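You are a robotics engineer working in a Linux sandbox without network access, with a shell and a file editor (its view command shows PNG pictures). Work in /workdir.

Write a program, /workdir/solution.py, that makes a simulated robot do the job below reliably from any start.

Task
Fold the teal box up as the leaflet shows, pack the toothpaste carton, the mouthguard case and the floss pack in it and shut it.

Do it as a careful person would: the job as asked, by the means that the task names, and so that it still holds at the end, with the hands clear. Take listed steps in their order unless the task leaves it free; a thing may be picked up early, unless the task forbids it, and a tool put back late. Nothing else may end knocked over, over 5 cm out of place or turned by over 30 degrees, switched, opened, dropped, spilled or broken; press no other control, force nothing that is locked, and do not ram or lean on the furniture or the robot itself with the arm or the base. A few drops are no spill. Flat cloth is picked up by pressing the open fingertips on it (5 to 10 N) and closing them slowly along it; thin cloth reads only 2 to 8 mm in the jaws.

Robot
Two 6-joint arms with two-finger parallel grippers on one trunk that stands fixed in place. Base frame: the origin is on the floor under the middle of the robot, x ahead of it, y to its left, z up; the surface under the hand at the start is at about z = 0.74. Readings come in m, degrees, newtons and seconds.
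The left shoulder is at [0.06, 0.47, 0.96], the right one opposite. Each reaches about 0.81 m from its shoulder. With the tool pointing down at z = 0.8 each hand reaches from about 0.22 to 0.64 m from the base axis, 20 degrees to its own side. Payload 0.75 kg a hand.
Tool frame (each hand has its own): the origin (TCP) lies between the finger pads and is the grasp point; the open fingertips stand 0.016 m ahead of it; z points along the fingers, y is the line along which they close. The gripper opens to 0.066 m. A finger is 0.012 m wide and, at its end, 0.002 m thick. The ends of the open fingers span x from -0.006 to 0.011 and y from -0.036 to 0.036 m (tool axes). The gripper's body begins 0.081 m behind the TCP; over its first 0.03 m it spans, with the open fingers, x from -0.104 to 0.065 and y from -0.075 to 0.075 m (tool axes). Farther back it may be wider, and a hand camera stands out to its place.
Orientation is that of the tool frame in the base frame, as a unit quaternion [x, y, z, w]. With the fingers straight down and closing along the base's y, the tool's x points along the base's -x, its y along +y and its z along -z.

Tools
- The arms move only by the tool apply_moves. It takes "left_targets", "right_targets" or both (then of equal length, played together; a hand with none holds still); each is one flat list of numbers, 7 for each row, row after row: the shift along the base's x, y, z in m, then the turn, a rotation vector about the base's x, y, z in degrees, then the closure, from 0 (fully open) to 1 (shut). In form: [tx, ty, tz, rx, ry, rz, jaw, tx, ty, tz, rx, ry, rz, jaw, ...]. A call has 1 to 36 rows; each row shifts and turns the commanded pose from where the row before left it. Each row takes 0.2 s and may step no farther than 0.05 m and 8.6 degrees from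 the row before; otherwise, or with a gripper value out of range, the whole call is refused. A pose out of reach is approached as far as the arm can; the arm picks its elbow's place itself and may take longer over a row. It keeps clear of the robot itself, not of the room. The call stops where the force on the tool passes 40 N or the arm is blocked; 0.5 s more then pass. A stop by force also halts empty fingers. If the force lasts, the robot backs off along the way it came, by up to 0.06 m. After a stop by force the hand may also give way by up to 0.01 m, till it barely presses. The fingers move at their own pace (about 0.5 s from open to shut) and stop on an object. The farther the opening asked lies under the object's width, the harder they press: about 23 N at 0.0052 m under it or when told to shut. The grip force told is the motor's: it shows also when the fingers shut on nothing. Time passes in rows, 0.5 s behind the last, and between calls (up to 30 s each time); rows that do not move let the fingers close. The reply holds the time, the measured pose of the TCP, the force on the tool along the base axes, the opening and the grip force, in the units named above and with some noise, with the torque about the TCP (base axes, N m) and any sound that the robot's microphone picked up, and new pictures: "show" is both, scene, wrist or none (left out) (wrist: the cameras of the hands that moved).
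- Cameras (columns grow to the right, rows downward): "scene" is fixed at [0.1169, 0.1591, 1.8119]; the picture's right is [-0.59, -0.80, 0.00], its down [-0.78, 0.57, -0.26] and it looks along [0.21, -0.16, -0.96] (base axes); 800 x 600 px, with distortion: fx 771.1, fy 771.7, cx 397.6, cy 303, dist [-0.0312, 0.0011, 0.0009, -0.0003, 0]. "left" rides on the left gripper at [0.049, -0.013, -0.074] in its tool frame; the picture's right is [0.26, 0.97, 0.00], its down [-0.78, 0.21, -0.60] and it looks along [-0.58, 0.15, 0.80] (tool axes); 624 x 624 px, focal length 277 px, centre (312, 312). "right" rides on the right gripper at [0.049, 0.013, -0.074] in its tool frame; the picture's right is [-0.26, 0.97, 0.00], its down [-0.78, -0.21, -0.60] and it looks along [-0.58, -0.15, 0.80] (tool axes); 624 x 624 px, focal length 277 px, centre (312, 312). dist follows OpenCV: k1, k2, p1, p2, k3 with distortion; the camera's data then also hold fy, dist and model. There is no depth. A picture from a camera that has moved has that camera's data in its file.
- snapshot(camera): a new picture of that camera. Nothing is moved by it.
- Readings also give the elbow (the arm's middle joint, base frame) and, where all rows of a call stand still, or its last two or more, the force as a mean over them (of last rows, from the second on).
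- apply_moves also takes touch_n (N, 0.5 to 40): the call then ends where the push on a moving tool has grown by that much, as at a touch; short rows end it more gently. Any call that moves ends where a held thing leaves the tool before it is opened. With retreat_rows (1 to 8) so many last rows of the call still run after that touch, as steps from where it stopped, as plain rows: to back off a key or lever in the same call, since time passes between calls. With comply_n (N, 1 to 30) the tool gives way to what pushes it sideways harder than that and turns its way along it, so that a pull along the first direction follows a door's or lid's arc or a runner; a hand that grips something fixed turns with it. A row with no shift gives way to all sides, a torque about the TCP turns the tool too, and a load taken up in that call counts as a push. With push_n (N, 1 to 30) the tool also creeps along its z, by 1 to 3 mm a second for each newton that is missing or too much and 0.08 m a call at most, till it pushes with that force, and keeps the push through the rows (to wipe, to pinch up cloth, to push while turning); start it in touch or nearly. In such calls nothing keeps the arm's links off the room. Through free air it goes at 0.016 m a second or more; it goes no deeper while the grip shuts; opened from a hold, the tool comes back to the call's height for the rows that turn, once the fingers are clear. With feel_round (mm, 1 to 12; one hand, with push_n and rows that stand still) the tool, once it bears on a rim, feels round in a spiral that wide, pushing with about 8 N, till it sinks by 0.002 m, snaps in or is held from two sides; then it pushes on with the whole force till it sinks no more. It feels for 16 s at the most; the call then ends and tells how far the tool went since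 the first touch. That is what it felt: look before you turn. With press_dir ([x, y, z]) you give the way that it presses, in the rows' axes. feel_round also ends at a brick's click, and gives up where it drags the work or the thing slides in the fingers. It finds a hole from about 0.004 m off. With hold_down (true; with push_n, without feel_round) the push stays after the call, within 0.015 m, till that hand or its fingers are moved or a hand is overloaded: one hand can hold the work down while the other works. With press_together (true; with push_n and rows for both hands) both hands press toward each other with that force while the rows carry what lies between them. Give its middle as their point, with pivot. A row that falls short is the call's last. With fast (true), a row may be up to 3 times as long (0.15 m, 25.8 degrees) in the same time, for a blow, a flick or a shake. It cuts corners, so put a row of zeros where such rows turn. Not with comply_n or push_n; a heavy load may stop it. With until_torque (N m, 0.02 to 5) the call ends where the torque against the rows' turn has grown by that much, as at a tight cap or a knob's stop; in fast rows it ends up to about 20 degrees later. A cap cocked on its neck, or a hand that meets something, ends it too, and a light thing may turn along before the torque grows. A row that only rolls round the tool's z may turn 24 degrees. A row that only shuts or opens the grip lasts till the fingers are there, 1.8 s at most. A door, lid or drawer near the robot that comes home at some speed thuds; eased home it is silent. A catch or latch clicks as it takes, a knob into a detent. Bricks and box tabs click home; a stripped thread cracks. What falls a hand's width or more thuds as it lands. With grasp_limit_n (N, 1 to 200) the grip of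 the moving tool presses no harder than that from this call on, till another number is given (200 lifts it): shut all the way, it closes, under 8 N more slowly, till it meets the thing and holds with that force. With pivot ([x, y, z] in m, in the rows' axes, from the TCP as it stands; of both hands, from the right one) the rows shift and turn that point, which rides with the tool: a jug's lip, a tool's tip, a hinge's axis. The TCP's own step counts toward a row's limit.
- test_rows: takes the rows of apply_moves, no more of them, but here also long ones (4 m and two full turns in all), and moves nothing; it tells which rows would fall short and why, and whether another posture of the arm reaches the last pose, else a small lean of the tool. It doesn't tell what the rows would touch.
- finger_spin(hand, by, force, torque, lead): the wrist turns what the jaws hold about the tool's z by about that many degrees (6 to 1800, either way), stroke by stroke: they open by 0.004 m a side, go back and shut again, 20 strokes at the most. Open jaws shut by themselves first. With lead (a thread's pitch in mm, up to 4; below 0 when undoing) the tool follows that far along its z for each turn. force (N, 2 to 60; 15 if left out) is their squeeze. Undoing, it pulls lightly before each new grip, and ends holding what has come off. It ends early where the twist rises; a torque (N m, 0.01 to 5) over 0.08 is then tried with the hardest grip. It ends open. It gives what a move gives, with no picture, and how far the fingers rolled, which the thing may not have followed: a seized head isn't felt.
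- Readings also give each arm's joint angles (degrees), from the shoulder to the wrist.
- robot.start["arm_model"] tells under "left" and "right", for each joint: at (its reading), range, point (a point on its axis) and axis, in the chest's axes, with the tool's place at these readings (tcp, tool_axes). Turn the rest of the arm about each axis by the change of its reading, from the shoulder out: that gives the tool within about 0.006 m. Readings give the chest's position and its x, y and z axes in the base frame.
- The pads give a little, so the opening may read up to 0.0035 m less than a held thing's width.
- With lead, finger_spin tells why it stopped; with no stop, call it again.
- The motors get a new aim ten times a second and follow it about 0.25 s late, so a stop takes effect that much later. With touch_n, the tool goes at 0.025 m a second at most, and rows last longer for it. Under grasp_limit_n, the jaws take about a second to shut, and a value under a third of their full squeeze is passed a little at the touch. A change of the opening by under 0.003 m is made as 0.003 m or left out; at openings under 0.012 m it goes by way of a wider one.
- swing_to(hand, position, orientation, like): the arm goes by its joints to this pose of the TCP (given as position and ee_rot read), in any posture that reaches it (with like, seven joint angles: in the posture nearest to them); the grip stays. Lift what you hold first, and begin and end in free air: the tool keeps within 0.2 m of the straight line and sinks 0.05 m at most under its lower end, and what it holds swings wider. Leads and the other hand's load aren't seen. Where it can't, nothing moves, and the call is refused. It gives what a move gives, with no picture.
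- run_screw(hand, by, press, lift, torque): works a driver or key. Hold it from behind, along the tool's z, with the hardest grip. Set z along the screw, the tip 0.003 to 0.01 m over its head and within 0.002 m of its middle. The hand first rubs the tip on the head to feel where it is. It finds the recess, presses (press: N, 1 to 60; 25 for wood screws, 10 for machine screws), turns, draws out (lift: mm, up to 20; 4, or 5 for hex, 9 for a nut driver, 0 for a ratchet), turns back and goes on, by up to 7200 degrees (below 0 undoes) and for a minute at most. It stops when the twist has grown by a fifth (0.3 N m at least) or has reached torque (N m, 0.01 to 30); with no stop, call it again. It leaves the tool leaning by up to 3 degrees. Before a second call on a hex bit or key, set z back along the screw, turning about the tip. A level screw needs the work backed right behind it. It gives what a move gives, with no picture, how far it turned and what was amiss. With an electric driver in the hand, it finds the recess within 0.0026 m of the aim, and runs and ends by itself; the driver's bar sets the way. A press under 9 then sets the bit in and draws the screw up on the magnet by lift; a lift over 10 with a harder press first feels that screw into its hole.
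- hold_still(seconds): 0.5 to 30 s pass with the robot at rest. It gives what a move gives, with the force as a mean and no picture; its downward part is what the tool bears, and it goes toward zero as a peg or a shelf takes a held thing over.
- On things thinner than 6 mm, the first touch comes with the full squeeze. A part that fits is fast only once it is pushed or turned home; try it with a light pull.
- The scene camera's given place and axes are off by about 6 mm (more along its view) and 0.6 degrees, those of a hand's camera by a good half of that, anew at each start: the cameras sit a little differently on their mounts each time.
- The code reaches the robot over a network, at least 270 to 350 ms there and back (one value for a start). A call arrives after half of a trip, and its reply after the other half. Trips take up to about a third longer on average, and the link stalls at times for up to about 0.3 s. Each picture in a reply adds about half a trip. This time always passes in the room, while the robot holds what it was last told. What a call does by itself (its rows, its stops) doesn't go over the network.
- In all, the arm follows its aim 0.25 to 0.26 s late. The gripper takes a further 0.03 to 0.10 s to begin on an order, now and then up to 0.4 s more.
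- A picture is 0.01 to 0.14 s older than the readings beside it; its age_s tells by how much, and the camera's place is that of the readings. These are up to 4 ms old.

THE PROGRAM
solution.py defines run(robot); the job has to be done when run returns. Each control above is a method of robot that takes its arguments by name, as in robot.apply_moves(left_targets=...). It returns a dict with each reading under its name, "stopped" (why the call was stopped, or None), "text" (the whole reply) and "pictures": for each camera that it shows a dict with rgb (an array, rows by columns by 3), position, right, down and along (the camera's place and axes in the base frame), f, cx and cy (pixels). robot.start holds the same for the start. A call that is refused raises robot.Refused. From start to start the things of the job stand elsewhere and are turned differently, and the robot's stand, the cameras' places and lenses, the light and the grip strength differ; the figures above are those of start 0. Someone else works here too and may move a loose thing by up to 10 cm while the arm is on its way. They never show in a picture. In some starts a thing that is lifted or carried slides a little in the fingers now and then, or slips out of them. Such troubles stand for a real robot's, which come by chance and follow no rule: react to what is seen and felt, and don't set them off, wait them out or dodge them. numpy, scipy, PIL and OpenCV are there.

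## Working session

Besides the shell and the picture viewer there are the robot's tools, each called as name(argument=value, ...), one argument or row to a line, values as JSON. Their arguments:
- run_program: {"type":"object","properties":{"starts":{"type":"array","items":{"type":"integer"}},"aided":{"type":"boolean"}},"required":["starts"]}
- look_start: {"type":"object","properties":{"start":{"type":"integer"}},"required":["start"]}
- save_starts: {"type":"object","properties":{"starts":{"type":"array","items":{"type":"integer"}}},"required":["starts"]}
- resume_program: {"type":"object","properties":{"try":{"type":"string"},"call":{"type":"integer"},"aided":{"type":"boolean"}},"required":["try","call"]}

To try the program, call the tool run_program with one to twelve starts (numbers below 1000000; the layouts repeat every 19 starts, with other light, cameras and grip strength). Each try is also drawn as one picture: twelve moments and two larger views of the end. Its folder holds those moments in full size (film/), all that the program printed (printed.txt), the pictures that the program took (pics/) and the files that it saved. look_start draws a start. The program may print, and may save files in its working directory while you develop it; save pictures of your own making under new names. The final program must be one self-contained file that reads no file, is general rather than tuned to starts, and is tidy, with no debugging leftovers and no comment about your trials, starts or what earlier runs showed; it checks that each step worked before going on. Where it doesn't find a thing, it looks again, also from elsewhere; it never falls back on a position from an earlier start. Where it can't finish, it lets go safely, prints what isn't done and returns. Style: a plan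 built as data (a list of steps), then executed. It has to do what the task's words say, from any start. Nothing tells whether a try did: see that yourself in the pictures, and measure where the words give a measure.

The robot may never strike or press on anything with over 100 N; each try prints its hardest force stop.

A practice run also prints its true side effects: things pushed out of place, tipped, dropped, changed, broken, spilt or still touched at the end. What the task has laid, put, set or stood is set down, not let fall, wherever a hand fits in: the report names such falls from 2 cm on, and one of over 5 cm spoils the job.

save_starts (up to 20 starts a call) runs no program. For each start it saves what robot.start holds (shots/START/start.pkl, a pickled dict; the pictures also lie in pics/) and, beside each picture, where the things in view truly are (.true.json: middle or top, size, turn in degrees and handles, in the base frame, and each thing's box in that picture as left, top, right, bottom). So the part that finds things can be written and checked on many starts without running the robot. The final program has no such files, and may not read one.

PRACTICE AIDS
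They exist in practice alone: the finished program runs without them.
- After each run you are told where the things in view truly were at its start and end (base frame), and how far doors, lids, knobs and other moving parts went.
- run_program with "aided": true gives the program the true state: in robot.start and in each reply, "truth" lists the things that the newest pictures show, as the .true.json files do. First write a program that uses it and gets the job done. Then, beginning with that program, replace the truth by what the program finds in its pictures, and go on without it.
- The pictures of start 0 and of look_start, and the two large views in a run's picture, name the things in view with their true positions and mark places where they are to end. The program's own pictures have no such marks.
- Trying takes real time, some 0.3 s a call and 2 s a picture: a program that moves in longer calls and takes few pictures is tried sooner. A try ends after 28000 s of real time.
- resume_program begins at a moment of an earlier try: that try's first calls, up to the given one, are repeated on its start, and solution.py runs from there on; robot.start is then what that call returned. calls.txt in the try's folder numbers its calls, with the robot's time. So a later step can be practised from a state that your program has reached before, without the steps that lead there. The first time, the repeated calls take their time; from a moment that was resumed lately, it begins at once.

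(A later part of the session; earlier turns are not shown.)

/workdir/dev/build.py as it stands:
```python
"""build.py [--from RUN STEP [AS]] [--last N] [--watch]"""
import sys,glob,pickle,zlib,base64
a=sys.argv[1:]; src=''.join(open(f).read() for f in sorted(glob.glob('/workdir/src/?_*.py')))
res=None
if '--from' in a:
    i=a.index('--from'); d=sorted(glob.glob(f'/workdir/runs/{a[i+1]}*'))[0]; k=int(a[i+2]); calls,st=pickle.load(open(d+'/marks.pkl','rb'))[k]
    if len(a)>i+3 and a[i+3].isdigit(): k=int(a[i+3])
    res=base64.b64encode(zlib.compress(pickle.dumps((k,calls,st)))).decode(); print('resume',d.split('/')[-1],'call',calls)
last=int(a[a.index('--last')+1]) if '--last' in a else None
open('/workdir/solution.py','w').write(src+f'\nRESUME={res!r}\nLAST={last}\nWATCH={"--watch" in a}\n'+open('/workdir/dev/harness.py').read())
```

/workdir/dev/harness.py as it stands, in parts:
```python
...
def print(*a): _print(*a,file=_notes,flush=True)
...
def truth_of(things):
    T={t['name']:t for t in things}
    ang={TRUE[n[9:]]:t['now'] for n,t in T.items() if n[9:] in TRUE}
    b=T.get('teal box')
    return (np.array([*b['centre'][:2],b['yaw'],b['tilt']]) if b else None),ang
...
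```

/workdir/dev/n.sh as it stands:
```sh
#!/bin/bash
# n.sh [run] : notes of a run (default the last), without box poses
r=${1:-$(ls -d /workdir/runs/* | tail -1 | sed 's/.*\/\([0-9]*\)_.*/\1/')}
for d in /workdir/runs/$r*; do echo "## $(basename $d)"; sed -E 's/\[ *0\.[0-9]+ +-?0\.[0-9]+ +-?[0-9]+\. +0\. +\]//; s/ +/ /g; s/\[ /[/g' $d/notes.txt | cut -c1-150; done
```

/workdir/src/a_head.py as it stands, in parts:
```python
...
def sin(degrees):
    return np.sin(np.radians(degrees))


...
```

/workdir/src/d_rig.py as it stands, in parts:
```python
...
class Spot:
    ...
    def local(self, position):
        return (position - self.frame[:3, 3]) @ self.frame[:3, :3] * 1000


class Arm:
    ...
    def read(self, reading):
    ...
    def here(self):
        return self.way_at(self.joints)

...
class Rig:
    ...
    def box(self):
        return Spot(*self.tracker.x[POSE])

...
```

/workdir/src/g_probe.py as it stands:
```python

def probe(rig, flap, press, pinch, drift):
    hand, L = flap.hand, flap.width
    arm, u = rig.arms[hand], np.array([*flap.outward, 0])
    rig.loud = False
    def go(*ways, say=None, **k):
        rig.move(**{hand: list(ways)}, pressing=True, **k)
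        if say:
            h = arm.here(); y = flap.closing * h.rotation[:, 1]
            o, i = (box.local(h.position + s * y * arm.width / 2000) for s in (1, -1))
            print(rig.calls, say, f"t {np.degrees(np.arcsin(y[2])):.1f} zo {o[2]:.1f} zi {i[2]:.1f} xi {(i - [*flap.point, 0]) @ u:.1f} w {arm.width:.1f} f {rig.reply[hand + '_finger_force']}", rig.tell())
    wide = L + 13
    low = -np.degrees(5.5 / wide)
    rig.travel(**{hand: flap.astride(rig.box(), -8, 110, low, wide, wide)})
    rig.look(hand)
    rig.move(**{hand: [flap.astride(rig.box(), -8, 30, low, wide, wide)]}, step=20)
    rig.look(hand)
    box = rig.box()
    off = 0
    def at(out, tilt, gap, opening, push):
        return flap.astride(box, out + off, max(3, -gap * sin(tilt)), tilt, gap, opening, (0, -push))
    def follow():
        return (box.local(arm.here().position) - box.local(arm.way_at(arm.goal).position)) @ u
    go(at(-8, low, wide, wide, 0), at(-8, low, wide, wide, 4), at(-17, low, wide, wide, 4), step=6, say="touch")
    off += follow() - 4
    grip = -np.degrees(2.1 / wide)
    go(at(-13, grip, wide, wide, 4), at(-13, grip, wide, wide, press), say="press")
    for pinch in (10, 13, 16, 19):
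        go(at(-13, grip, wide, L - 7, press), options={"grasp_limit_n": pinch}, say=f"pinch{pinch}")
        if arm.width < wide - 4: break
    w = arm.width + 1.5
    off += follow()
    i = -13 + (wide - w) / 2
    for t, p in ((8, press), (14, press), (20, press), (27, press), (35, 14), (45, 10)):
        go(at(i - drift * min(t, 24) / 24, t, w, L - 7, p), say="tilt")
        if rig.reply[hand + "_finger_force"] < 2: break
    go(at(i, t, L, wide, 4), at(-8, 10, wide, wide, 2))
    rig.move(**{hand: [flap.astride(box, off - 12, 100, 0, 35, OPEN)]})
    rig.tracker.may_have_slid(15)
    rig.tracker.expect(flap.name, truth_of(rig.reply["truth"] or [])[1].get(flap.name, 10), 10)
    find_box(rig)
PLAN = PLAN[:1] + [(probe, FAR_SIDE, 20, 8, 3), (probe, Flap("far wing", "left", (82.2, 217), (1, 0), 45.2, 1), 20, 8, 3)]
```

run_program(
  starts=[0,12],
  aided=true,
)

```text
start 0: the program ran to its end; ended at 70 s after 35 calls; force stops 0; side effects: none; picture: runs/026_start0/film.png
truly, at the start (base frame, m): teal box middle [0.332, 0.114, 0.741], turned -10.0 degrees; toothpaste carton middle [0.253, -0.136, 0.753], turned -16.0 degrees; teal box inside top [0.332, 0.116, 0.743], turned -10.0 degrees; mouthguard case middle [0.487, -0.256, 0.752], turned 124.0 degrees; floss pack middle [0.434, -0.159, 0.75], turned -126.0 degrees; teal box back wall middle [0.35, 0.216, 0.741], turned to -0.0 degrees (shut 90.0, open 0.0); teal box front wall middle [0.313, 0.013, 0.741], turned to -0.0 degrees (shut 90.0, open 0.0); teal box left side middle [0.22, 0.134, 0.741], turned to -0.0 degrees (shut 90.0, open 0.0); teal box right side middle [0.443, 0.094, 0.741], turned to -0.0 degrees (shut 90.0, open 0.0); teal box wall top middle [0.308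, -0.017, 0.741], turned to -0.0 degrees (shut 90.0, open 0.0); teal box left back ear middle [0.239, 0.235, 0.741], turned to 0.0 degrees (shut 90.0, open 0.0); teal box right back ear middle [0.461, 0.195, 0.741], turned to 0.0 degrees (shut 90.0, open 0.0); teal box left front ear middle [0.202, 0.034, 0.741], turned to -0.0 degrees (shut 90.0, open 0.0); teal box right front ear middle [0.425, -0.007, 0.741], turned to -0.0 degrees (shut 90.0, open 0.0); teal box inner wall middle [0.303, -0.046, 0.741], turned to -0.0 degrees (shut 90.0, open 0.0); teal box lid middle [0.367, 0.313, 0.741], turned to 0.0 degrees (shut 90.0, open 0.0)
truly, at the end (base frame, m): teal box middle [0.321, 0.115, 0.742], turned -9.0 degrees; toothpaste carton middle [0.253, -0.136, 0.753], turned -16.0 degrees; teal box inside top [0.321, 0.116, 0.743], turned -9.0 degrees; mouthguard case middle [0.487, -0.256, 0.752], turned 124.0 degrees; floss pack middle [0.434, -0.159, 0.75], turned -126.0 degrees; teal box lid flap middle [0.365, 0.406, 0.742], turned to 0.1 degrees (shut 90.0, open 0.0); new sieve middle [0.3, -0.7, 0.766], turned -90.0 degrees; teal box left lid wing middle [0.25, 0.332, 0.742], turned to 0.0 degrees (shut 90.0, open 0.0); teal box lid middle [0.351, 0.314, 0.741], turned to 0.0 degrees (shut 90.0, open 0.0); teal box right lid wing middle [0.453, 0.302, 0.742], turned to 2.5 degrees (shut 90.0, open 0.0); teal box left back ear middle [0.224, 0.233, 0.742], turned to 0.0 degrees (shut 90.0, open 0.0); teal box back wall middle [0.336, 0.217, 0.742], turned to -0.0 degrees (shut 90.0, open 0.0)
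truly, parts that move: teal box back wall turns from 90 (shut) to 0 (open) degrees: -0 at the start, -0.1 to -0 on the way, -0 at the end; teal box front wall turns from 90 (shut) to 0 (open) degrees: -0 at the start, -0 to 0.1 on the way, 0.1 at the end; teal box left side turns from 90 (shut) to 0 (open) degrees: -0 at the start, -0 to -0 on the way, 0 at the end; teal box right side turns from 90 (shut) to 0 (open) degrees: -0 at the start, -0 to 12.1 on the way, 0 at the end; teal box wall top turns from 90 (shut) to 0 (open) degrees: -0 at the start, -0 to -0 on the way, -0 at the end; teal box left back ear turns from 90 (shut) to 0 (open) degrees: 0 at the start, 0 to 0 on the way, 0 at the end; teal box right back ear turns from 90 (shut) to 0 (open) degrees: 0 at the start, 0 to 0 on the way, 0 at the end; teal box left front ear turns from 90 (shut) to 0 (open) degrees: -0 at the start, -0 to -0 on the way, -0 at the end

start 12: the program ran to its end; ended at 64 s after 35 calls; force stops 0; side effects: none; picture: runs/026_start12/film.png
truly, at the start (base frame, m): teal box middle [0.291, 0.146, 0.741], turned -8.0 degrees; toothpaste carton middle [0.318, -0.112, 0.753], turned -42.0 degrees; teal box inside top [0.291, 0.147, 0.743], turned -8.0 degrees; mouthguard case middle [0.308, -0.273, 0.752], turned 175.0 degrees; floss pack middle [0.458, -0.119, 0.75], turned 171.0 degrees; teal box right side middle [0.403, 0.131, 0.741], turned to -0.0 degrees (shut 90.0, open 0.0); teal box front wall middle [0.277, 0.043, 0.741], turned to -0.0 degrees (shut 90.0, open 0.0); teal box right front ear middle [0.39, 0.029, 0.741], turned to -0.0 degrees (shut 90.0, open 0.0); teal box wall top middle [0.273, 0.014, 0.741], turned to -0.0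 degrees (shut 90.0, open 0.0); teal box back wall middle [0.305, 0.248, 0.741], turned to -0.0 degrees (shut 90.0, open 0.0); teal box inner wall middle [0.27, -0.015, 0.741], turned to -0.0 degrees (shut 90.0, open 0.0); teal box right back ear middle [0.417, 0.232, 0.741], turned to 0.0 degrees (shut 90.0, open 0.0); teal box left side middle [0.179, 0.161, 0.741], turned to -0.0 degrees (shut 90.0, open 0.0); teal box left back ear middle [0.193, 0.262, 0.741], turned to 0.0 degrees (shut 90.0, open 0.0); teal box lid middle [0.318, 0.345, 0.741], turned to 0.0 degrees (shut 90.0, open 0.0); teal box right lid wing middle [0.42, 0.335, 0.741], turned to 0.0 degrees (shut 90.0, open 0.0)
truly, at the end (base frame, m): teal box middle [0.283, 0.145, 0.742], turned -7.0 degrees; toothpaste carton middle [0.318, -0.112, 0.753], turned -42.0 degrees; teal box inside top [0.283, 0.147, 0.743], turned -7.0 degrees; mouthguard case middle [0.308, -0.273, 0.752], turned 175.0 degrees; floss pack middle [0.458, -0.119, 0.75], turned 171.0 degrees; new sieve middle [0.25, -0.65, 0.766], turned -90.0 degrees; teal box lid flap middle [0.317, 0.438, 0.742], turned to 0.1 degrees (shut 90.0, open 0.0); teal box left lid wing middle [0.205, 0.36, 0.742], turned to 0.0 degrees (shut 90.0, open 0.0); teal box lid middle [0.306, 0.345, 0.741], turned to 0.0 degrees (shut 90.0, open 0.0); teal box right lid wing middle [0.408, 0.337, 0.743], turned to 3.6 degrees (shut 90.0, open 0.0); teal box left back ear middle [0.183, 0.26, 0.742], turned to 0.1 degrees (shut 90.0, open 0.0); teal box back wall middle [0.295, 0.248, 0.742], turned to -0.0 degrees (shut 90.0, open 0.0)
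truly, parts that move: teal box right side turns from 90 (shut) to 0 (open) degrees: -0 at the start, -0 to 11.6 on the way, 1.8 at the end; teal box front wall turns from 90 (shut) to 0 (open) degrees: -0 at the start, -0 to 0.1 on the way, 0.1 at the end; teal box right front ear turns from 90 (shut) to 0 (open) degrees: -0 at the start, -0 to -0 on the way, -0 at the end; teal box wall top turns from 90 (shut) to 0 (open) degrees: -0 at the start, -0 to -0 on the way, -0 at the end; teal box back wall turns from 90 (shut) to 0 (open) degrees: -0 at the start, -0 to 0.1 on the way, -0 at the end; teal box inner wall turns from 90 (shut) to 0 (open) degrees: -0 at the start, -0 to -0 on the way, -0 at the end; teal box right back ear turns from 90 (shut) to 0 (open) degrees: 0 at the start, 0 to 0 on the way, 0 at the end; teal box left side turns from 90 (shut) to 0 (open) degrees: -0 at the start, -0 to -0 on the way, 0 at the end
```

```bash
cd /workdir && dev/n.sh 026 | grep -v "see "
```

```text
## 026_start0
== 0 get_ready call 0 t=0.0
== 1 probe call 3 t=None
8 touch t -4.4 zo -0.2 zi 4.8 xi -14.3 w 66.0 f 0.0 
9 press t -1.7 zo 0.9 zi 2.9 xi -14.4 w 65.6 f 0.1 
10 pinch10 t -1.6 zo 1.0 zi 2.8 xi -14.8 w 65.3 f 8.5 
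11 pinch13 t -1.6 zo 1.2 zi 3.0 xi -14.5 w 65.2 f 13.6 
12 pinch16 t -1.6 zo 1.1 zi 2.9 xi -14.5 w 65.1 f 13.3 
13 pinch19 t -1.6 zo 1.1 zi 2.9 xi -14.6 w 65.0 f 18.1 
14 tilt t 8.0 zo 12.0 zi 3.0 xi -15.0 w 64.5 f 16.4 fs=12
15 tilt t 13.3 zo 13.4 zi 3.0 xi -11.8 w 45.1 f 0.0 
== 2 probe call 19 t=None
24 touch t -4.9 zo 1.1 zi 6.0 xi -16.2 w 58.4 f 1.5 
25 press t -1.6 zo 1.8 zi 3.4 xi -17.2 w 57.9 f 0.0 
26 pinch10 t -1.6 zo 1.9 zi 3.5 xi -17.2 w 57.6 f 8.6 
27 pinch13 t -1.6 zo 1.9 zi 3.5 xi -17.2 w 57.5 f 13.9 
28 pinch16 t -1.6 zo 1.8 zi 3.5 xi -17.2 w 57.4 f 13.5 
29 pinch19 t -1.6 zo 1.9 zi 3.5 xi -17.1 w 57.3 f 17.9 
30 tilt t 8.2 zo 12.1 zi 4.0 xi -16.8 w 56.7 f 16.2 fw=14
31 tilt t 13.5 zo 12.6 zi 3.8 xi -14.9 w 37.3 f 0.0 fw=2
== 3 END call 35 [0.328 0.124 -9.051]
## 026_start12
== 0 get_ready call 0 t=0.0
== 1 probe call 3 t=None
8 touch t -4.4 zo 0.1 zi 5.1 xi -14.4 w 66.0 f 0.2 
9 press t -1.8 zo 0.9 zi 3.0 xi -14.1 w 65.8 f 0.1 
10 pinch10 t -1.9 zo 0.9 zi 3.1 xi -14.3 w 65.5 f 7.7 
11 pinch13 t -1.9 zo 0.9 zi 3.1 xi -14.2 w 65.3 f 13.9 
12 pinch16 t -1.9 zo 0.9 zi 3.1 xi -13.9 w 65.0 f 16.4 
13 pinch19 t -1.9 zo 0.9 zi 3.1 xi -14.0 w 65.0 f 16.1 
14 tilt t 7.3 zo 11.0 zi 2.8 xi -14.4 w 64.5 f 14.6 fs=12
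15 tilt t 13.2 zo 13.6 zi 3.1 xi -11.6 w 46.0 f 0.4 fs=2
== 2 probe call 19 t=None
24 touch t -5.1 zo 1.1 zi 6.3 xi -14.0 w 58.0 f 1.2 fs=2
25 press t -1.8 zo 1.6 zi 3.4 xi -13.9 w 57.7 f 0.0 fs=2
26 pinch10 t -1.8 zo 1.7 zi 3.6 xi -13.9 w 57.2 f 8.2 fs=2
27 pinch13 t -1.8 zo 1.7 zi 3.6 xi -14.0 w 57.2 f 10.8 fs=2
28 pinch16 t -1.8 zo 1.7 zi 3.5 xi -13.7 w 56.9 f 15.8 fs=2
29 pinch19 t -1.8 zo 1.7 zi 3.5 xi -13.6 w 56.7 f 15.8 fs=2
30 tilt t 8.2 zo 11.8 zi 3.8 xi -13.7 w 55.9 f 16.0 fs=2 fw=13
31 tilt t 14.1 zo 15.3 zi 4.1 xi -10.2 w 46.0 f 0.1 fs=2 fw=4
== 3 END call 35 [0.284 0.149 -7.537]
```

```bash
cd /workdir && python3 - <<'E'
s=open('src/g_probe.py').read()
s=s.replace("def probe(rig, flap, press, pinch, drift):","def probe(rig, flap, press, pinch, drift, s):")
s=s.replace("wide = L + 13","wide = L + s").replace("rig.box(), -8,","rig.box(), 5 - s,").replace("at(-8, low","at(5 - s, low").replace("at(-17, low","at(-4 - s, low").replace("at(-13, grip","at(-s, grip").replace("i = -13 +","i = -s +")
s=s.replace("for pinch in (10, 13, 16, 19):","for pinch in (pinch,):")
a=s.index("    for t, p in ((8"); b=s.index("    go(at(i, t, L, wide, 4)")
s=s[:a]+'''    def zo():
        h = arm.here(); return box.local(h.position + flap.closing * h.rotation[:, 1] * arm.width / 2000)[2]
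    z0, line = zo(), ""
    for t in (2, 5, 7, 7, 7, 8, 9, 10, 11, 12, 13, 14, 15, 16, 18, 20, 22, 24, 26, 28, 30, 33):
        go(at(i - drift * min(t, 24) / 24, t, w, L - 7, press), at(i - drift * min(t, 24) / 24, t + 1e-3, w, L - 7, press))
        a = truth_of(rig.reply["truth"] or [])[1].get(flap.name, -1)
        line += f" {t}:{a:.1f}/{zo() - z0 - L * sin(a):.2f}/{rig.reply[hand + '_finger_force']:.0f}"
        if rig.reply[hand + "_finger_force"] < 2: break
    print(line[:140]); print(line[140:280]); print(line[280:])
'''+s[b:]
s=s.replace("FAR_SIDE, 20, 8, 3)","FAR_SIDE, 20, 14, 2, 13)").replace("1), 20, 8, 3)","1), 20, 14, 2, 2)")
open('src/g_probe.py','w').write(s)
E
python3 dev/build.py --watch
```

```text
(no output)
```

run_program(
  starts=[0,17],
  aided=true,
)

```text
start 0: the program ran to its end; ended at 112 s after 61 calls; force stops 0; side effects: none; picture: runs/027_start0/film.png
truly, at the start (base frame, m): teal box middle [0.332, 0.114, 0.741], turned -10.0 degrees; toothpaste carton middle [0.253, -0.136, 0.753], turned -16.0 degrees; teal box inside top [0.332, 0.116, 0.743], turned -10.0 degrees; mouthguard case middle [0.487, -0.256, 0.752], turned 124.0 degrees; floss pack middle [0.434, -0.159, 0.75], turned -126.0 degrees; teal box back wall middle [0.35, 0.216, 0.741], turned to -0.0 degrees (shut 90.0, open 0.0); teal box front wall middle [0.313, 0.013, 0.741], turned to -0.0 degrees (shut 90.0, open 0.0); teal box left side middle [0.22, 0.134, 0.741], turned to -0.0 degrees (shut 90.0, open 0.0); teal box right side middle [0.443, 0.094, 0.741], turned to -0.0 degrees (shut 90.0, open 0.0); teal box wall top middle [0.308, -0.017, 0.741], turned to -0.0 degrees (shut 90.0, open 0.0); teal box left back ear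 middle [0.239, 0.235, 0.741], turned to 0.0 degrees (shut 90.0, open 0.0); teal box right back ear middle [0.461, 0.195, 0.741], turned to 0.0 degrees (shut 90.0, open 0.0); teal box left front ear middle [0.202, 0.034, 0.741], turned to -0.0 degrees (shut 90.0, open 0.0); teal box right front ear middle [0.425, -0.007, 0.741], turned to -0.0 degrees (shut 90.0, open 0.0); teal box inner wall middle [0.303, -0.046, 0.741], turned to -0.0 degrees (shut 90.0, open 0.0); teal box lid middle [0.367, 0.313, 0.741], turned to 0.0 degrees (shut 90.0, open 0.0)
truly, at the end (base frame, m): teal box middle [0.324, 0.114, 0.742], turned -8.0 degrees; toothpaste carton middle [0.253, -0.136, 0.753], turned -16.0 degrees; teal box inside top [0.324, 0.115, 0.743], turned -8.0 degrees; mouthguard case middle [0.487, -0.256, 0.752], turned 124.0 degrees; floss pack middle [0.434, -0.159, 0.75], turned -126.0 degrees; teal box lid flap middle [0.367, 0.405, 0.742], turned to 0.1 degrees (shut 90.0, open 0.0); new sieve middle [0.3, -0.7, 0.766], turned -90.0 degrees; teal box left lid wing middle [0.252, 0.331, 0.742], turned to 0.0 degrees (shut 90.0, open 0.0); teal box lid middle [0.353, 0.313, 0.741], turned to 0.0 degrees (shut 90.0, open 0.0); teal box right lid wing middle [0.454, 0.301, 0.745], turned to 10.6 degrees (shut 90.0, open 0.0); teal box left back ear middle [0.227, 0.232, 0.742], turned to 0.1 degrees (shut 90.0, open 0.0)
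truly, parts that move: teal box back wall turns from 90 (shut) to 0 (open) degrees: -0 at the start, -0 to -0 on the way, -0 at the end; teal box front wall turns from 90 (shut) to 0 (open) degrees: -0 at the start, -0 to 0.1 on the way, 0.1 at the end; teal box left side turns from 90 (shut) to 0 (open) degrees: -0 at the start, -0 to 0.1 on the way, 0 at the end; teal box right side turns from 90 (shut) to 0 (open) degrees: -0 at the start, -0 to 25 on the way, 8.2 at the end; teal box wall top turns from 90 (shut) to 0 (open) degrees: -0 at the start, -0 to -0 on the way, 0 at the end; teal box left back ear turns from 90 (shut) to 0 (open) degrees: 0 at the start, 0 to 0.1 on the way, 0.1 at the end; teal box right back ear turns from 90 (shut) to 0 (open) degrees: 0 at the start, 0 to 0 on the way, -0 at the end; teal box left front ear turns from 90 (shut) to 0 (open) degrees: -0 at the start, -0 to -0 on the way, -0 at the end

start 17: the program ran to its end; ended at 102 s after 58 calls; force stops 0; side effects: none; picture: runs/027_start17/film.png
truly, at the start (base frame, m): teal box middle [0.3, 0.05, 0.741], turned 7.0 degrees; toothpaste carton middle [0.227, -0.228, 0.753], turned 95.0 degrees; teal box inside top [0.3, 0.051, 0.743], turned 7.0 degrees; mouthguard case middle [0.385, -0.273, 0.752], turned -102.0 degrees; floss pack middle [0.417, -0.183, 0.75], turned -33.0 degrees; teal box right side middle [0.412, 0.064, 0.741], turned to -0.0 degrees (shut 90.0, open 0.0); teal box front wall middle [0.313, -0.053, 0.741], turned to -0.0 degrees (shut 90.0, open 0.0); teal box right front ear middle [0.425, -0.038, 0.741], turned to -0.0 degrees (shut 90.0, open 0.0); teal box back wall middle [0.287, 0.152, 0.741], turned to -0.0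 degrees (shut 90.0, open 0.0); teal box right back ear middle [0.399, 0.166, 0.741], turned to 0.0 degrees (shut 90.0, open 0.0); teal box wall top middle [0.317, -0.082, 0.741], turned to -0.0 degrees (shut 90.0, open 0.0); teal box left side middle [0.188, 0.035, 0.741], turned to -0.0 degrees (shut 90.0, open 0.0); teal box inner wall middle [0.321, -0.112, 0.741], turned to -0.0 degrees (shut 90.0, open 0.0); teal box left front ear middle [0.201, -0.066, 0.741], turned to -0.0 degrees (shut 90.0, open 0.0); teal box left back ear middle [0.175, 0.137, 0.741], turned to 0.0 degrees (shut 90.0, open 0.0); teal box lid middle [0.275, 0.249, 0.741], turned to 0.0 degrees (shut 90.0, open 0.0)
truly, at the end (base frame, m): teal box middle [0.281, 0.048, 0.742], turned 9.0 degrees; toothpaste carton middle [0.227, -0.228, 0.753], turned 95.0 degrees; teal box inside top [0.28, 0.049, 0.743], turned 9.0 degrees; mouthguard case middle [0.385, -0.273, 0.752], turned -102.0 degrees; floss pack middle [0.417, -0.183, 0.75], turned -33.0 degrees; teal box lid flap middle [0.236, 0.339, 0.742], turned to 0.1 degrees (shut 90.0, open 0.0); teal box right lid wing middle [0.351, 0.265, 0.743], turned to 4.9 degrees (shut 90.0, open 0.0); teal box lid middle [0.25, 0.247, 0.741], turned to 0.0 degrees (shut 90.0, open 0.0)
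truly, parts that move: teal box right side turns from 90 (shut) to 0 (open) degrees: -0 at the start, -0 to 26.2 on the way, 9.1 at the end; teal box front wall turns from 90 (shut) to 0 (open) degrees: -0 at the start, -0 to 0.1 on the way, 0 at the end; teal box right front ear turns from 90 (shut) to 0 (open) degrees: -0 at the start, -0 to -0 on the way, -0 at the end; teal box back wall turns from 90 (shut) to 0 (open) degrees: -0 at the start, -0 to -0 on the way, -0 at the end; teal box right back ear turns from 90 (shut) to 0 (open) degrees: 0 at the start, 0 to 0 on the way, 0 at the end; teal box wall top turns from 90 (shut) to 0 (open) degrees: -0 at the start, -0 to -0 on the way, -0 at the end; teal box left side turns from 90 (shut) to 0 (open) degrees: -0 at the start, -0 to -0 on the way, 0 at the end; teal box inner wall turns from 90 (shut) to 0 (open) degrees: -0 at the start, -0 to -0 on the way, -0 at the end
```

```bash
cd /workdir && dev/n.sh 027 | grep -v "see "
```

```text
## 027_start0
== 0 get_ready call 0 t=0.0
== 1 probe call 3 t=None
8 touch t -4.9 zo -0.5 zi 5.1 xi -15.1 w 66.0 f 0.0 
9 press t -2.0 zo 0.3 zi 2.7 xi -15.4 w 65.9 f 0.1 
10 pinch14 t -2.1 zo 0.4 zi 2.8 xi -16.0 w 65.5 f 13.0 
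 2:5.3/-0.33/13 5:9.0/-0.58/13 7:11.6/-0.42/14 7:11.6/-0.37/14 7:11.6/-0.39/13 8:12.5/-0.39/13 9:14.0/-0.40/13 10:15.2/-0.38/12 11:16.3/-0.4
1/12 12:17.5/-0.34/12 13:19.0/-0.48/13 14:20.0/-0.62/13 15:20.9/-0.57/13 16:22.7/-0.36/12 18:25.0/-0.42/12 20:8.2/9.87/0

== 2 probe call 30 t=None
35 touch t -5.6 zo 1.7 zi 6.4 xi -0.5 w 48.8 f 1.7 fs=8
36 press t -2.2 zo 2.1 zi 4.0 xi 0.3 w 48.2 f 0.6 fs=8
37 pinch14 t -2.6 zo 1.8 zi 3.8 xi 0.4 w 43.9 f 13.8 fs=8
 2:4.9/-0.12/13 5:7.8/0.03/12 7:9.7/0.29/12 7:9.8/0.24/13 7:9.8/0.24/12 8:10.8/0.26/13 9:11.8/0.28/12 10:12.9/0.20/12 11:13.9/0.30/12 12:14.
6/0.28/13 13:15.8/0.28/12 14:17.0/0.37/11 15:18.0/0.47/12 16:18.9/0.50/12 18:21.1/0.48/12 20:23.0/0.55/11 22:24.9/0.49/12 24:27.0/0.63/11 26
:28.7/0.36/10 28:10.6/11.98/0
== 3 END call 61 [0.331 0.124 -8.786]
## 027_start17
== 0 get_ready call 0 t=0.0
== 1 probe call 3 t=None
8 touch t -4.7 zo -0.1 zi 5.3 xi -11.0 w 66.0 f 0.1 
9 press t -2.1 zo 0.2 zi 2.6 xi -10.5 w 65.6 f 0.0 
10 pinch14 t -2.1 zo 0.3 zi 2.7 xi -10.4 w 63.1 f 12.4 
 2:4.5/-0.04/13 5:8.1/-0.05/11 7:10.3/-0.05/11 7:10.4/-0.12/12 7:10.4/-0.06/12 8:12.2/-0.13/12 9:13.2/-0.06/13 10:14.4/-0.14/12 11:15.4/-0.0
5/12 12:16.4/0.15/12 13:17.9/-0.03/11 14:19.1/0.02/11 15:20.5/0.04/12 16:21.3/0.02/13 18:24.0/0.08/13 20:26.2/0.27/12 22:9.1/11.00/0

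== 2 probe call 31 t=None
36 touch t -6.5 zo 0.6 zi 6.1 xi -4.9 w 47.9 f 0.7 fs=9
37 press t -2.5 zo 0.9 zi 2.9 xi -5.2 w 47.6 f 0.1 fs=9
38 pinch14 t -2.4 zo 1.1 zi 3.1 xi -5.1 w 46.9 f 12.1 fs=9
 2:4.6/-0.22/12 5:8.1/-0.09/11 7:10.4/-0.26/13 7:10.4/-0.22/14 7:10.4/-0.10/14 8:11.1/-0.18/13 9:12.2/-0.08/13 10:13.3/0.04/12 11:14.4/-0.37
/13 12:15.7/-0.26/12 13:16.5/-0.27/12 14:17.8/0.06/12 15:18.5/0.13/12 16:19.7/0.28/12 18:21.6/0.30/12 20:5.1/10.81/0

== 3 END call 58 [0.285 0.047 8.38 ]
```

```bash
cd /workdir && ls -la . src dev && wc -l src/*.py && cat src/a_head.py src/b_box.py
```

```text
.:
total 84
drwxr-xr-x  9 agent agent  4096 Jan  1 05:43 .
drwxr-xr-x 22 root  root   4096 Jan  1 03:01 ..
drwxr-xr-x  2 agent agent  4096 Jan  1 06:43 dev
drwxr-xr-x  2 agent agent  4096 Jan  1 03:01 pics
drwxr-xr-x 43 agent agent  4096 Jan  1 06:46 runs
drwxr-xr-x 21 agent agent  4096 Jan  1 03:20 shots
-rw-r--r--  1 agent agent 46027 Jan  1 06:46 solution.py
drwxr-xr-x  2 agent agent  4096 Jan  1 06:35 src
drwxr-xr-x  3 agent agent  4096 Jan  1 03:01 start0
drwxr-xr-x  2 agent agent  4096 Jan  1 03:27 v

dev:
total 968
drwxr-xr-x 2 agent agent   4096 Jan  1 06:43 .
drwxr-xr-x 9 agent agent   4096 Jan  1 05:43 ..
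-rw-r--r-- 1 agent agent    219 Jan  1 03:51 an.py
-rw-r--r-- 1 agent agent   7120 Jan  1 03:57 arm.py
-rw-r--r-- 1 agent agent   3029 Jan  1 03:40 base0.py
-rw-r--r-- 1 agent agent    738 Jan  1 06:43 build.py
-rw-r--r-- 1 agent agent   1005 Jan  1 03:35 cal1.py
-rw-r--r-- 1 agent agent   2343 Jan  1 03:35 cal2.py
-rw-r--r-- 1 agent agent   1618 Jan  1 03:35 cal3.py
-rw-r--r-- 1 agent agent   1430 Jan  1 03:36 cal4.py
-rw-r--r-- 1 agent agent 810637 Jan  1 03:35 cal_004_start17.pkl
-rw-r--r-- 1 agent agent   3242 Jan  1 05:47 dry.py
-rw-r--r-- 1 agent agent   1140 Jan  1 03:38 fing.py
-rw-r--r-- 1 agent agent   3219 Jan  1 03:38 fing2.py
-rw-r--r-- 1 agent agent   3403 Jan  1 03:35 fit0.py
-rw-r--r-- 1 agent agent   3962 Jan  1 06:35 harness.py
-rw-r--r-- 1 agent agent   1543 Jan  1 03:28 kin.py
-rw-r--r-- 1 agent agent  18596 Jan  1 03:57 lib0.py
-rwxr-xr-x 1 agent agent    210 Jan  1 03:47 m.sh
-rw-r--r-- 1 agent agent   3501 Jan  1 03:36 model.py
-rw-r--r-- 1 agent agent    799 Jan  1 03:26 mont.py
-rwxr-xr-x 1 agent agent    327 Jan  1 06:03 n.sh
-rw-r--r-- 1 agent agent   1172 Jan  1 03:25 p1.py
-rw-r--r-- 1 agent agent   1004 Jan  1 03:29 p2.py
-rw-r--r-- 1 agent agent   1374 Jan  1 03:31 p3.py
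-rw-r--r-- 1 agent agent    897 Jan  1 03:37 p4.py
-rw-r--r-- 1 agent agent   1076 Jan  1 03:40 p5.py
-rw-r--r-- 1 agent agent   1293 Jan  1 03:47 p6.py
-rw-r--r-- 1 agent agent   1396 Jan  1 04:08 p7.py
-rw-r--r-- 1 agent agent   2330 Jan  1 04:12 p8.py
-rw-r--r-- 1 agent agent   2522 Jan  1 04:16 p9.py
-rw-r--r-- 1 agent agent    908 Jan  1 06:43 pic.py
-rw-r--r-- 1 agent agent   1796 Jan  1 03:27 rect0.py
-rw-r--r-- 1 agent agent   1580 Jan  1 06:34 stiff.py
-rw-r--r-- 1 agent agent   1189 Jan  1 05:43 t1.py
-rw-r--r-- 1 agent agent    630 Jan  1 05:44 t2.py
-rw-r--r-- 1 agent agent   1331 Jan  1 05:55 t3.py
-rw-r--r-- 1 agent agent   1448 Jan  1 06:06 t4.py
-rw-r--r-- 1 agent agent   1320 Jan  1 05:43 tk.py
-rw-r--r-- 1 agent agent   1021 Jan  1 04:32 top.py

src:
total 68
drwxr-xr-x 2 agent agent  4096 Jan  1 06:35 .
drwxr-xr-x 9 agent agent  4096 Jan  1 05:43 ..
-rw-r--r-- 1 agent agent  4657 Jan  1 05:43 a_head.py
-rw-r--r-- 1 agent agent  4851 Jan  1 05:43 b_box.py
-rw-r--r-- 1 agent agent 16850 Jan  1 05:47 c_track.py
-rw-r--r-- 1 agent agent  7200 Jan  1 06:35 d_rig.py
-rw-r--r-- 1 agent agent  5515 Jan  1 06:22 e_steps.py
-rw-r--r-- 1 agent agent   220 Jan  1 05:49 f_plan.py
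-rw-r--r-- 1 agent agent  2738 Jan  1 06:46 g_probe.py
  126 src/a_head.py
   92 src/b_box.py
  302 src/c_track.py
  162 src/d_rig.py
  127 src/e_steps.py
    9 src/f_plan.py
   48 src/g_probe.py
  866 total
"""Fold the teal mailer box, pack the three things in it and shut it.

The box is tracked as a chain of hinged panels in the pictures of all three cameras. The same
filter learns how far each hand truly is from where its motors say it is.

Box axes (mm): X points away from the robot, Y toward the lid, Z up from the table.
"""
from dataclasses import dataclass, field

import cv2
import numpy as np
from scipy.ndimage import map_coordinates
from scipy.spatial.transform import Rotation

TABLE = 0.74
HANDS = ("left", "right")
EX, EY, EZ = np.eye(3)


class Trouble(Exception):
    """A step did not work out."""


# ---------------------------------------------------------------- geometry

def unit(v):
    v = np.asarray(v, float)
    return v / np.maximum(np.linalg.norm(v, axis=-1, keepdims=True), 1e-12)


def sin(degrees):
    return np.sin(np.radians(degrees))


def cos(degrees):
    return np.cos(np.radians(degrees))


def wrap(degrees):
    return (degrees + 180) % 360 - 180


def turn(vector):
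    """Rotation matrix of a rotation vector in degrees."""
    return Rotation.from_rotvec(np.asarray(vector, float), degrees=True).as_matrix()


def turn_between(start, end):
    return Rotation.from_matrix(end @ start.T).as_rotvec(degrees=True)


def axes(z, y):
    """Tool orientation with the fingers along z, closing along y."""
    z = unit(z)
    y = unit(np.asarray(y, float) - z * (z @ y))
    return np.column_stack([np.cross(y, z), y, z])


def placed(rotation, position):
    frame = np.eye(4)
    frame[:3, :3], frame[:3, 3] = rotation, position
    return frame


def apply(frame, points):
    return np.asarray(points, float) @ frame[:3, :3].T + frame[:3, 3]


def nudged(frame, change):
    """The frame shifted by change[:3] (m) and turned about its origin by change[3:] (degrees)."""
    return placed(turn(change[3:]) @ frame[:3, :3], frame[:3, 3] + change[:3])


# ---------------------------------------------------------------- the arms

SHOULDER = {"left": np.array([0.06, 0.47, 0.96]), "right": np.array([0.06, -0.47, 0.96])}
JOINT_SIGN = {"left": np.array([-1, 1, 1, -1, 1, -1]), "right": np.ones(6)}
UPPER_ARM, FOREARM, WRIST_TO_TCP = np.array([0.05955, 0, 0.3]), 0.3, 0.2
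JOINT_LOW = np.array([-172, -60, 35, -170, -100, -170])
JOINT_HIGH = np.array([172, 68, 174, 170, 120, 170])
FINGERTIP = np.array([0.0039, 0, 0.016])
OPEN = 66.0
MOUNT = {"left": placed(turn([-31.16, -23.97, 72.43]), [0.0488, -0.0127, -0.0743]),
         "right": placed(turn([-25.67, -33.36, 100.80]), [0.0488, 0.0127, -0.0743])}


def forward(hand, q):
    """The tool's frame, and each joint's axis and a point on it."""
    base = turn(EZ * q[0])
    upper = base @ turn(EY * q[1])
    fore = upper @ turn(EY * q[2])
    rolled = fore @ turn(EZ * q[3])
    tool = rolled @ turn(EY * q[4]) @ turn(EZ * q[5])
    elbow = SHOULDER[hand] + upper @ UPPER_ARM
    wrist = elbow + fore[:, 2] * FOREARM
    joint_axes = np.array([EZ, base[:, 1], base[:, 1], fore[:, 2], rolled[:, 1], tool[:, 2]])
    points = np.array([SHOULDER[hand], SHOULDER[hand], elbow, wrist, wrist, wrist])
    return placed(tool, wrist + tool[:, 2] * WRIST_TO_TCP), joint_axes, points


def inverse(hand, tool, near):
    """The joint angles for a tool frame that lie nearest to the given ones."""
    reach = tool[:3, 3] - tool[:3, 2] * WRIST_TO_TCP - SHOULDER[hand]
    length, crank = np.linalg.norm(UPPER_ARM), np.arctan2(UPPER_ARM[0], UPPER_ARM[2])
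    bend = np.arccos(np.clip((reach @ reach - length ** 2 - FOREARM ** 2) / (2 * length * FOREARM), -1, 1))
    lift = (np.arctan2(np.hypot(*reach[:2]), reach[2])
            - np.arctan2(FOREARM * np.sin(bend), length + FOREARM * np.cos(bend)))
    arm = np.degrees([np.arctan2(reach[1], reach[0]), lift - crank, bend + crank])
    rest = (turn(EZ * arm[0]) @ turn(EY * (arm[1] + arm[2]))).T @ tool[:3, :3]
    options = []
    for s in (1, -1):
        wrist = np.degrees([np.arctan2(s * rest[1, 2], s * rest[0, 2]),
                            s * np.arccos(np.clip(rest[2, 2], -1, 1)),
                            np.arctan2(s * rest[2, 1], -s * rest[2, 0])])
        options.append(np.r_[arm, near[3:] + wrap(wrist - near[3:])])
    return min(options, key=lambda q: np.abs(q - near).sum())


def gravity_torques(hand, q):
    tool, joint_axes, points = forward(hand, q)
    shoulder, elbow, wrist = points[[0, 2, 3]]
    masses = [(0.8, 0.3 * shoulder + 0.7 * elbow, 1), (0.75, (elbow + wrist) / 2, 2),
              (0.85, wrist + tool[:3, :3] @ [-0.015, 0, 0.09], 5)]
    return sum(9.81 * mass * np.cross(centre - points, joint_axes)[:, 2] * (np.arange(6) <= last)
               for mass, centre, last in masses)


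# ---------------------------------------------------------------- the box

def mirrored(outline, sx=-1, sy=1):
    points = [(sx * x, sy * y) for x, y in outline]
    return points if sx * sy > 0 else points[::-1]


def symmetric(right_half):
    return right_half + mirrored(right_half)


HALF_CARD = 1.5
SIDE = [(86.5, -73.3), (139.5, -73.3), (139.5, 73.3), (86.5, 73.3)]
EAR = [(88.6, 73.3), (137.6, 73.3), (137.6, 112.4), (127.8, 132.4), (89.6, 132.4)]
WING = [(82.2, 134.7), (89.8, 137.1), (99.6, 142.5), (108.9, 153), (118.3, 167.4), (127.4, 185.2),
        (127.4, 249.2), (82.2, 266.1)]

# name: parent, a point on the crease, the crease's axis, the outline in the flat blank (anticlockwise)
PANELS = {
    "floor": (None, (0, 0), (0, 0), symmetric([(86.5, -76.5), (86.5, 76.5)])),
    "near side": ("floor", (-86.5, 0), (0, 1), mirrored(SIDE)),
    "far side": ("floor", (86.5, 0), (0, -1), SIDE),
    "near front ear": ("near side", (0, -73.3), (-1, 0), mirrored(EAR, -1, -1)),
    "far front ear": ("far side", (0, -73.3), (-1, 0), mirrored(EAR, 1, -1)),
    "near back ear": ("near side", (0, 73.3), (1, 0), mirrored(EAR)),
    "far back ear": ("far side", (0, 73.3), (1, 0), EAR),
    "front wall": ("floor", (0, -76.5), (-1, 0), symmetric([(86.5, -129.6), (86.5, -76.5)])),
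    "wall top": ("front wall", (0, -129.6), (-1, 0), symmetric([(83.5, -136.4), (83.5, -129.6)])),
    "inner wall": ("wall top", (0, -136.4), (-1, 0), symmetric([(81, -186.7), (83.5, -136.4)])),
    "back wall": ("floor", (0, 76.5), (1, 0), symmetric([(86.5, 76.5), (86.5, 129.6)])),
    "lid": ("back wall", (0, 129.6), (1, 0), symmetric([(82.2, 129.6), (82.2, 273.1)])),
    "near wing": ("lid", (-82.2, 0), (0, 1), mirrored(WING)),
    "far wing": ("lid", (82.2, 0), (0, -1), WING),
    "flap": ("lid", (0, 273.1), (1, 0), symmetric([(77, 273.1), (65.3, 318.6)])),
}
NAMES = list(PANELS)
PARENT = [NAMES.index(PANELS[name][0] or name) for name in NAMES]
CREASE_POINT = np.array([(*PANELS[name][1], 0) for name in NAMES]) / 1000
CREASE_AXIS = np.array([(*PANELS[name][2], 0) for name in NAMES], float)


def panel_frames(pose, angles):
    """Each panel's frame for a pose (x, y, yaw) and the crease angles in the order of NAMES[1:]."""
    frames = [placed(turn(EZ * pose[2]), [pose[0], pose[1], TABLE + HALF_CARD / 1000])]
    for i, rotation in enumerate(turn(CREASE_AXIS[1:] * np.asarray(angles)[:, None]), 1):
        frames.append(frames[PARENT[i]] @ placed(rotation, CREASE_POINT[i] - rotation @ CREASE_POINT[i]))
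    return np.array(frames)


def survey_panels():
    """The panels as bounding planes, as points along their rims, and which creases carry them."""
    planes, cut, rims = [], [], []
    carried = np.eye(len(NAMES), dtype=bool)
    for i, name in enumerate(NAMES):
        carried[i] |= carried[PARENT[i]]
        creases = [k for k in range(1, len(NAMES)) if i in (k, PARENT[k])]
        corners = np.array([(x, y, 0) for x, y in PANELS[name][3]]) / 1000
        bounds = [(*EZ, HALF_CARD / 1000, False), (*-EZ, HALF_CARD / 1000, False)]
        for a, b in zip(corners, np.roll(corners, -1, 0)):
            along = unit(b - a)
            out = np.cross(along, EZ)
            folded = any(np.abs(np.cross([a, b] - CREASE_POINT[k], CREASE_AXIS[k])).max() < 1e-4 for k in creases)
            bounds.append((*out, out @ a, not folded))
            count = int(max(1, np.linalg.norm(b - a) // 0.004))
            for point in a + np.outer((np.arange(count) + 0.5) / count, b - a):
                on_tab = point[1] < -0.186 and 0.028 < abs(point[0]) < 0.066
                rims += [(i, *(point + side * EZ * HALF_CARD / 1000), *along) for side in (1, -1) if not on_tab]
        bounds = np.array(bounds + bounds[:1] * (10 - len(bounds)))
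        planes.append(bounds[:, :4])
        cut.append(bounds[:, 4] > 0)
    rims = np.array(rims)
    return np.array(planes), np.array(cut), rims[:, 0].astype(int), rims[:, 1:4], rims[:, 4:], carried


PLANES, CUT_EDGE, RIM_PANEL, RIM_POINT, RIM_ALONG, CARRIED_BY = survey_panels()


def cast_rays(frames, eye, targets):
    """Where rays from the eye first meet the card (1 is at the target), and whether it is teal there."""
    normals = np.einsum("pij,pkj->kpi", frames[:, :3, :3], PLANES[..., :3])
    gaps = PLANES[..., 3].T + np.einsum("kpi,pi->kp", normals, frames[:, :3, 3] - eye)
    rates = (normals @ (targets - eye).T).astype(np.float32)
    rates[rates == 0] = 1e-9
    crossings = gaps[..., None].astype(np.float32) / rates
    entries = np.where(rates < 0, crossings, 0)
    entry, leave = entries.max(0), np.where(rates > 0, crossings, np.inf).min(0)
    entry[entry >= leave] = np.inf
    panel, ray = entry.argmin(0), np.arange(len(targets))
    face = entries[:, panel, ray].argmax(0)
    return entry[panel, ray], np.isfinite(entry[panel, ray]) & ~CUT_EDGE[panel, face]
```

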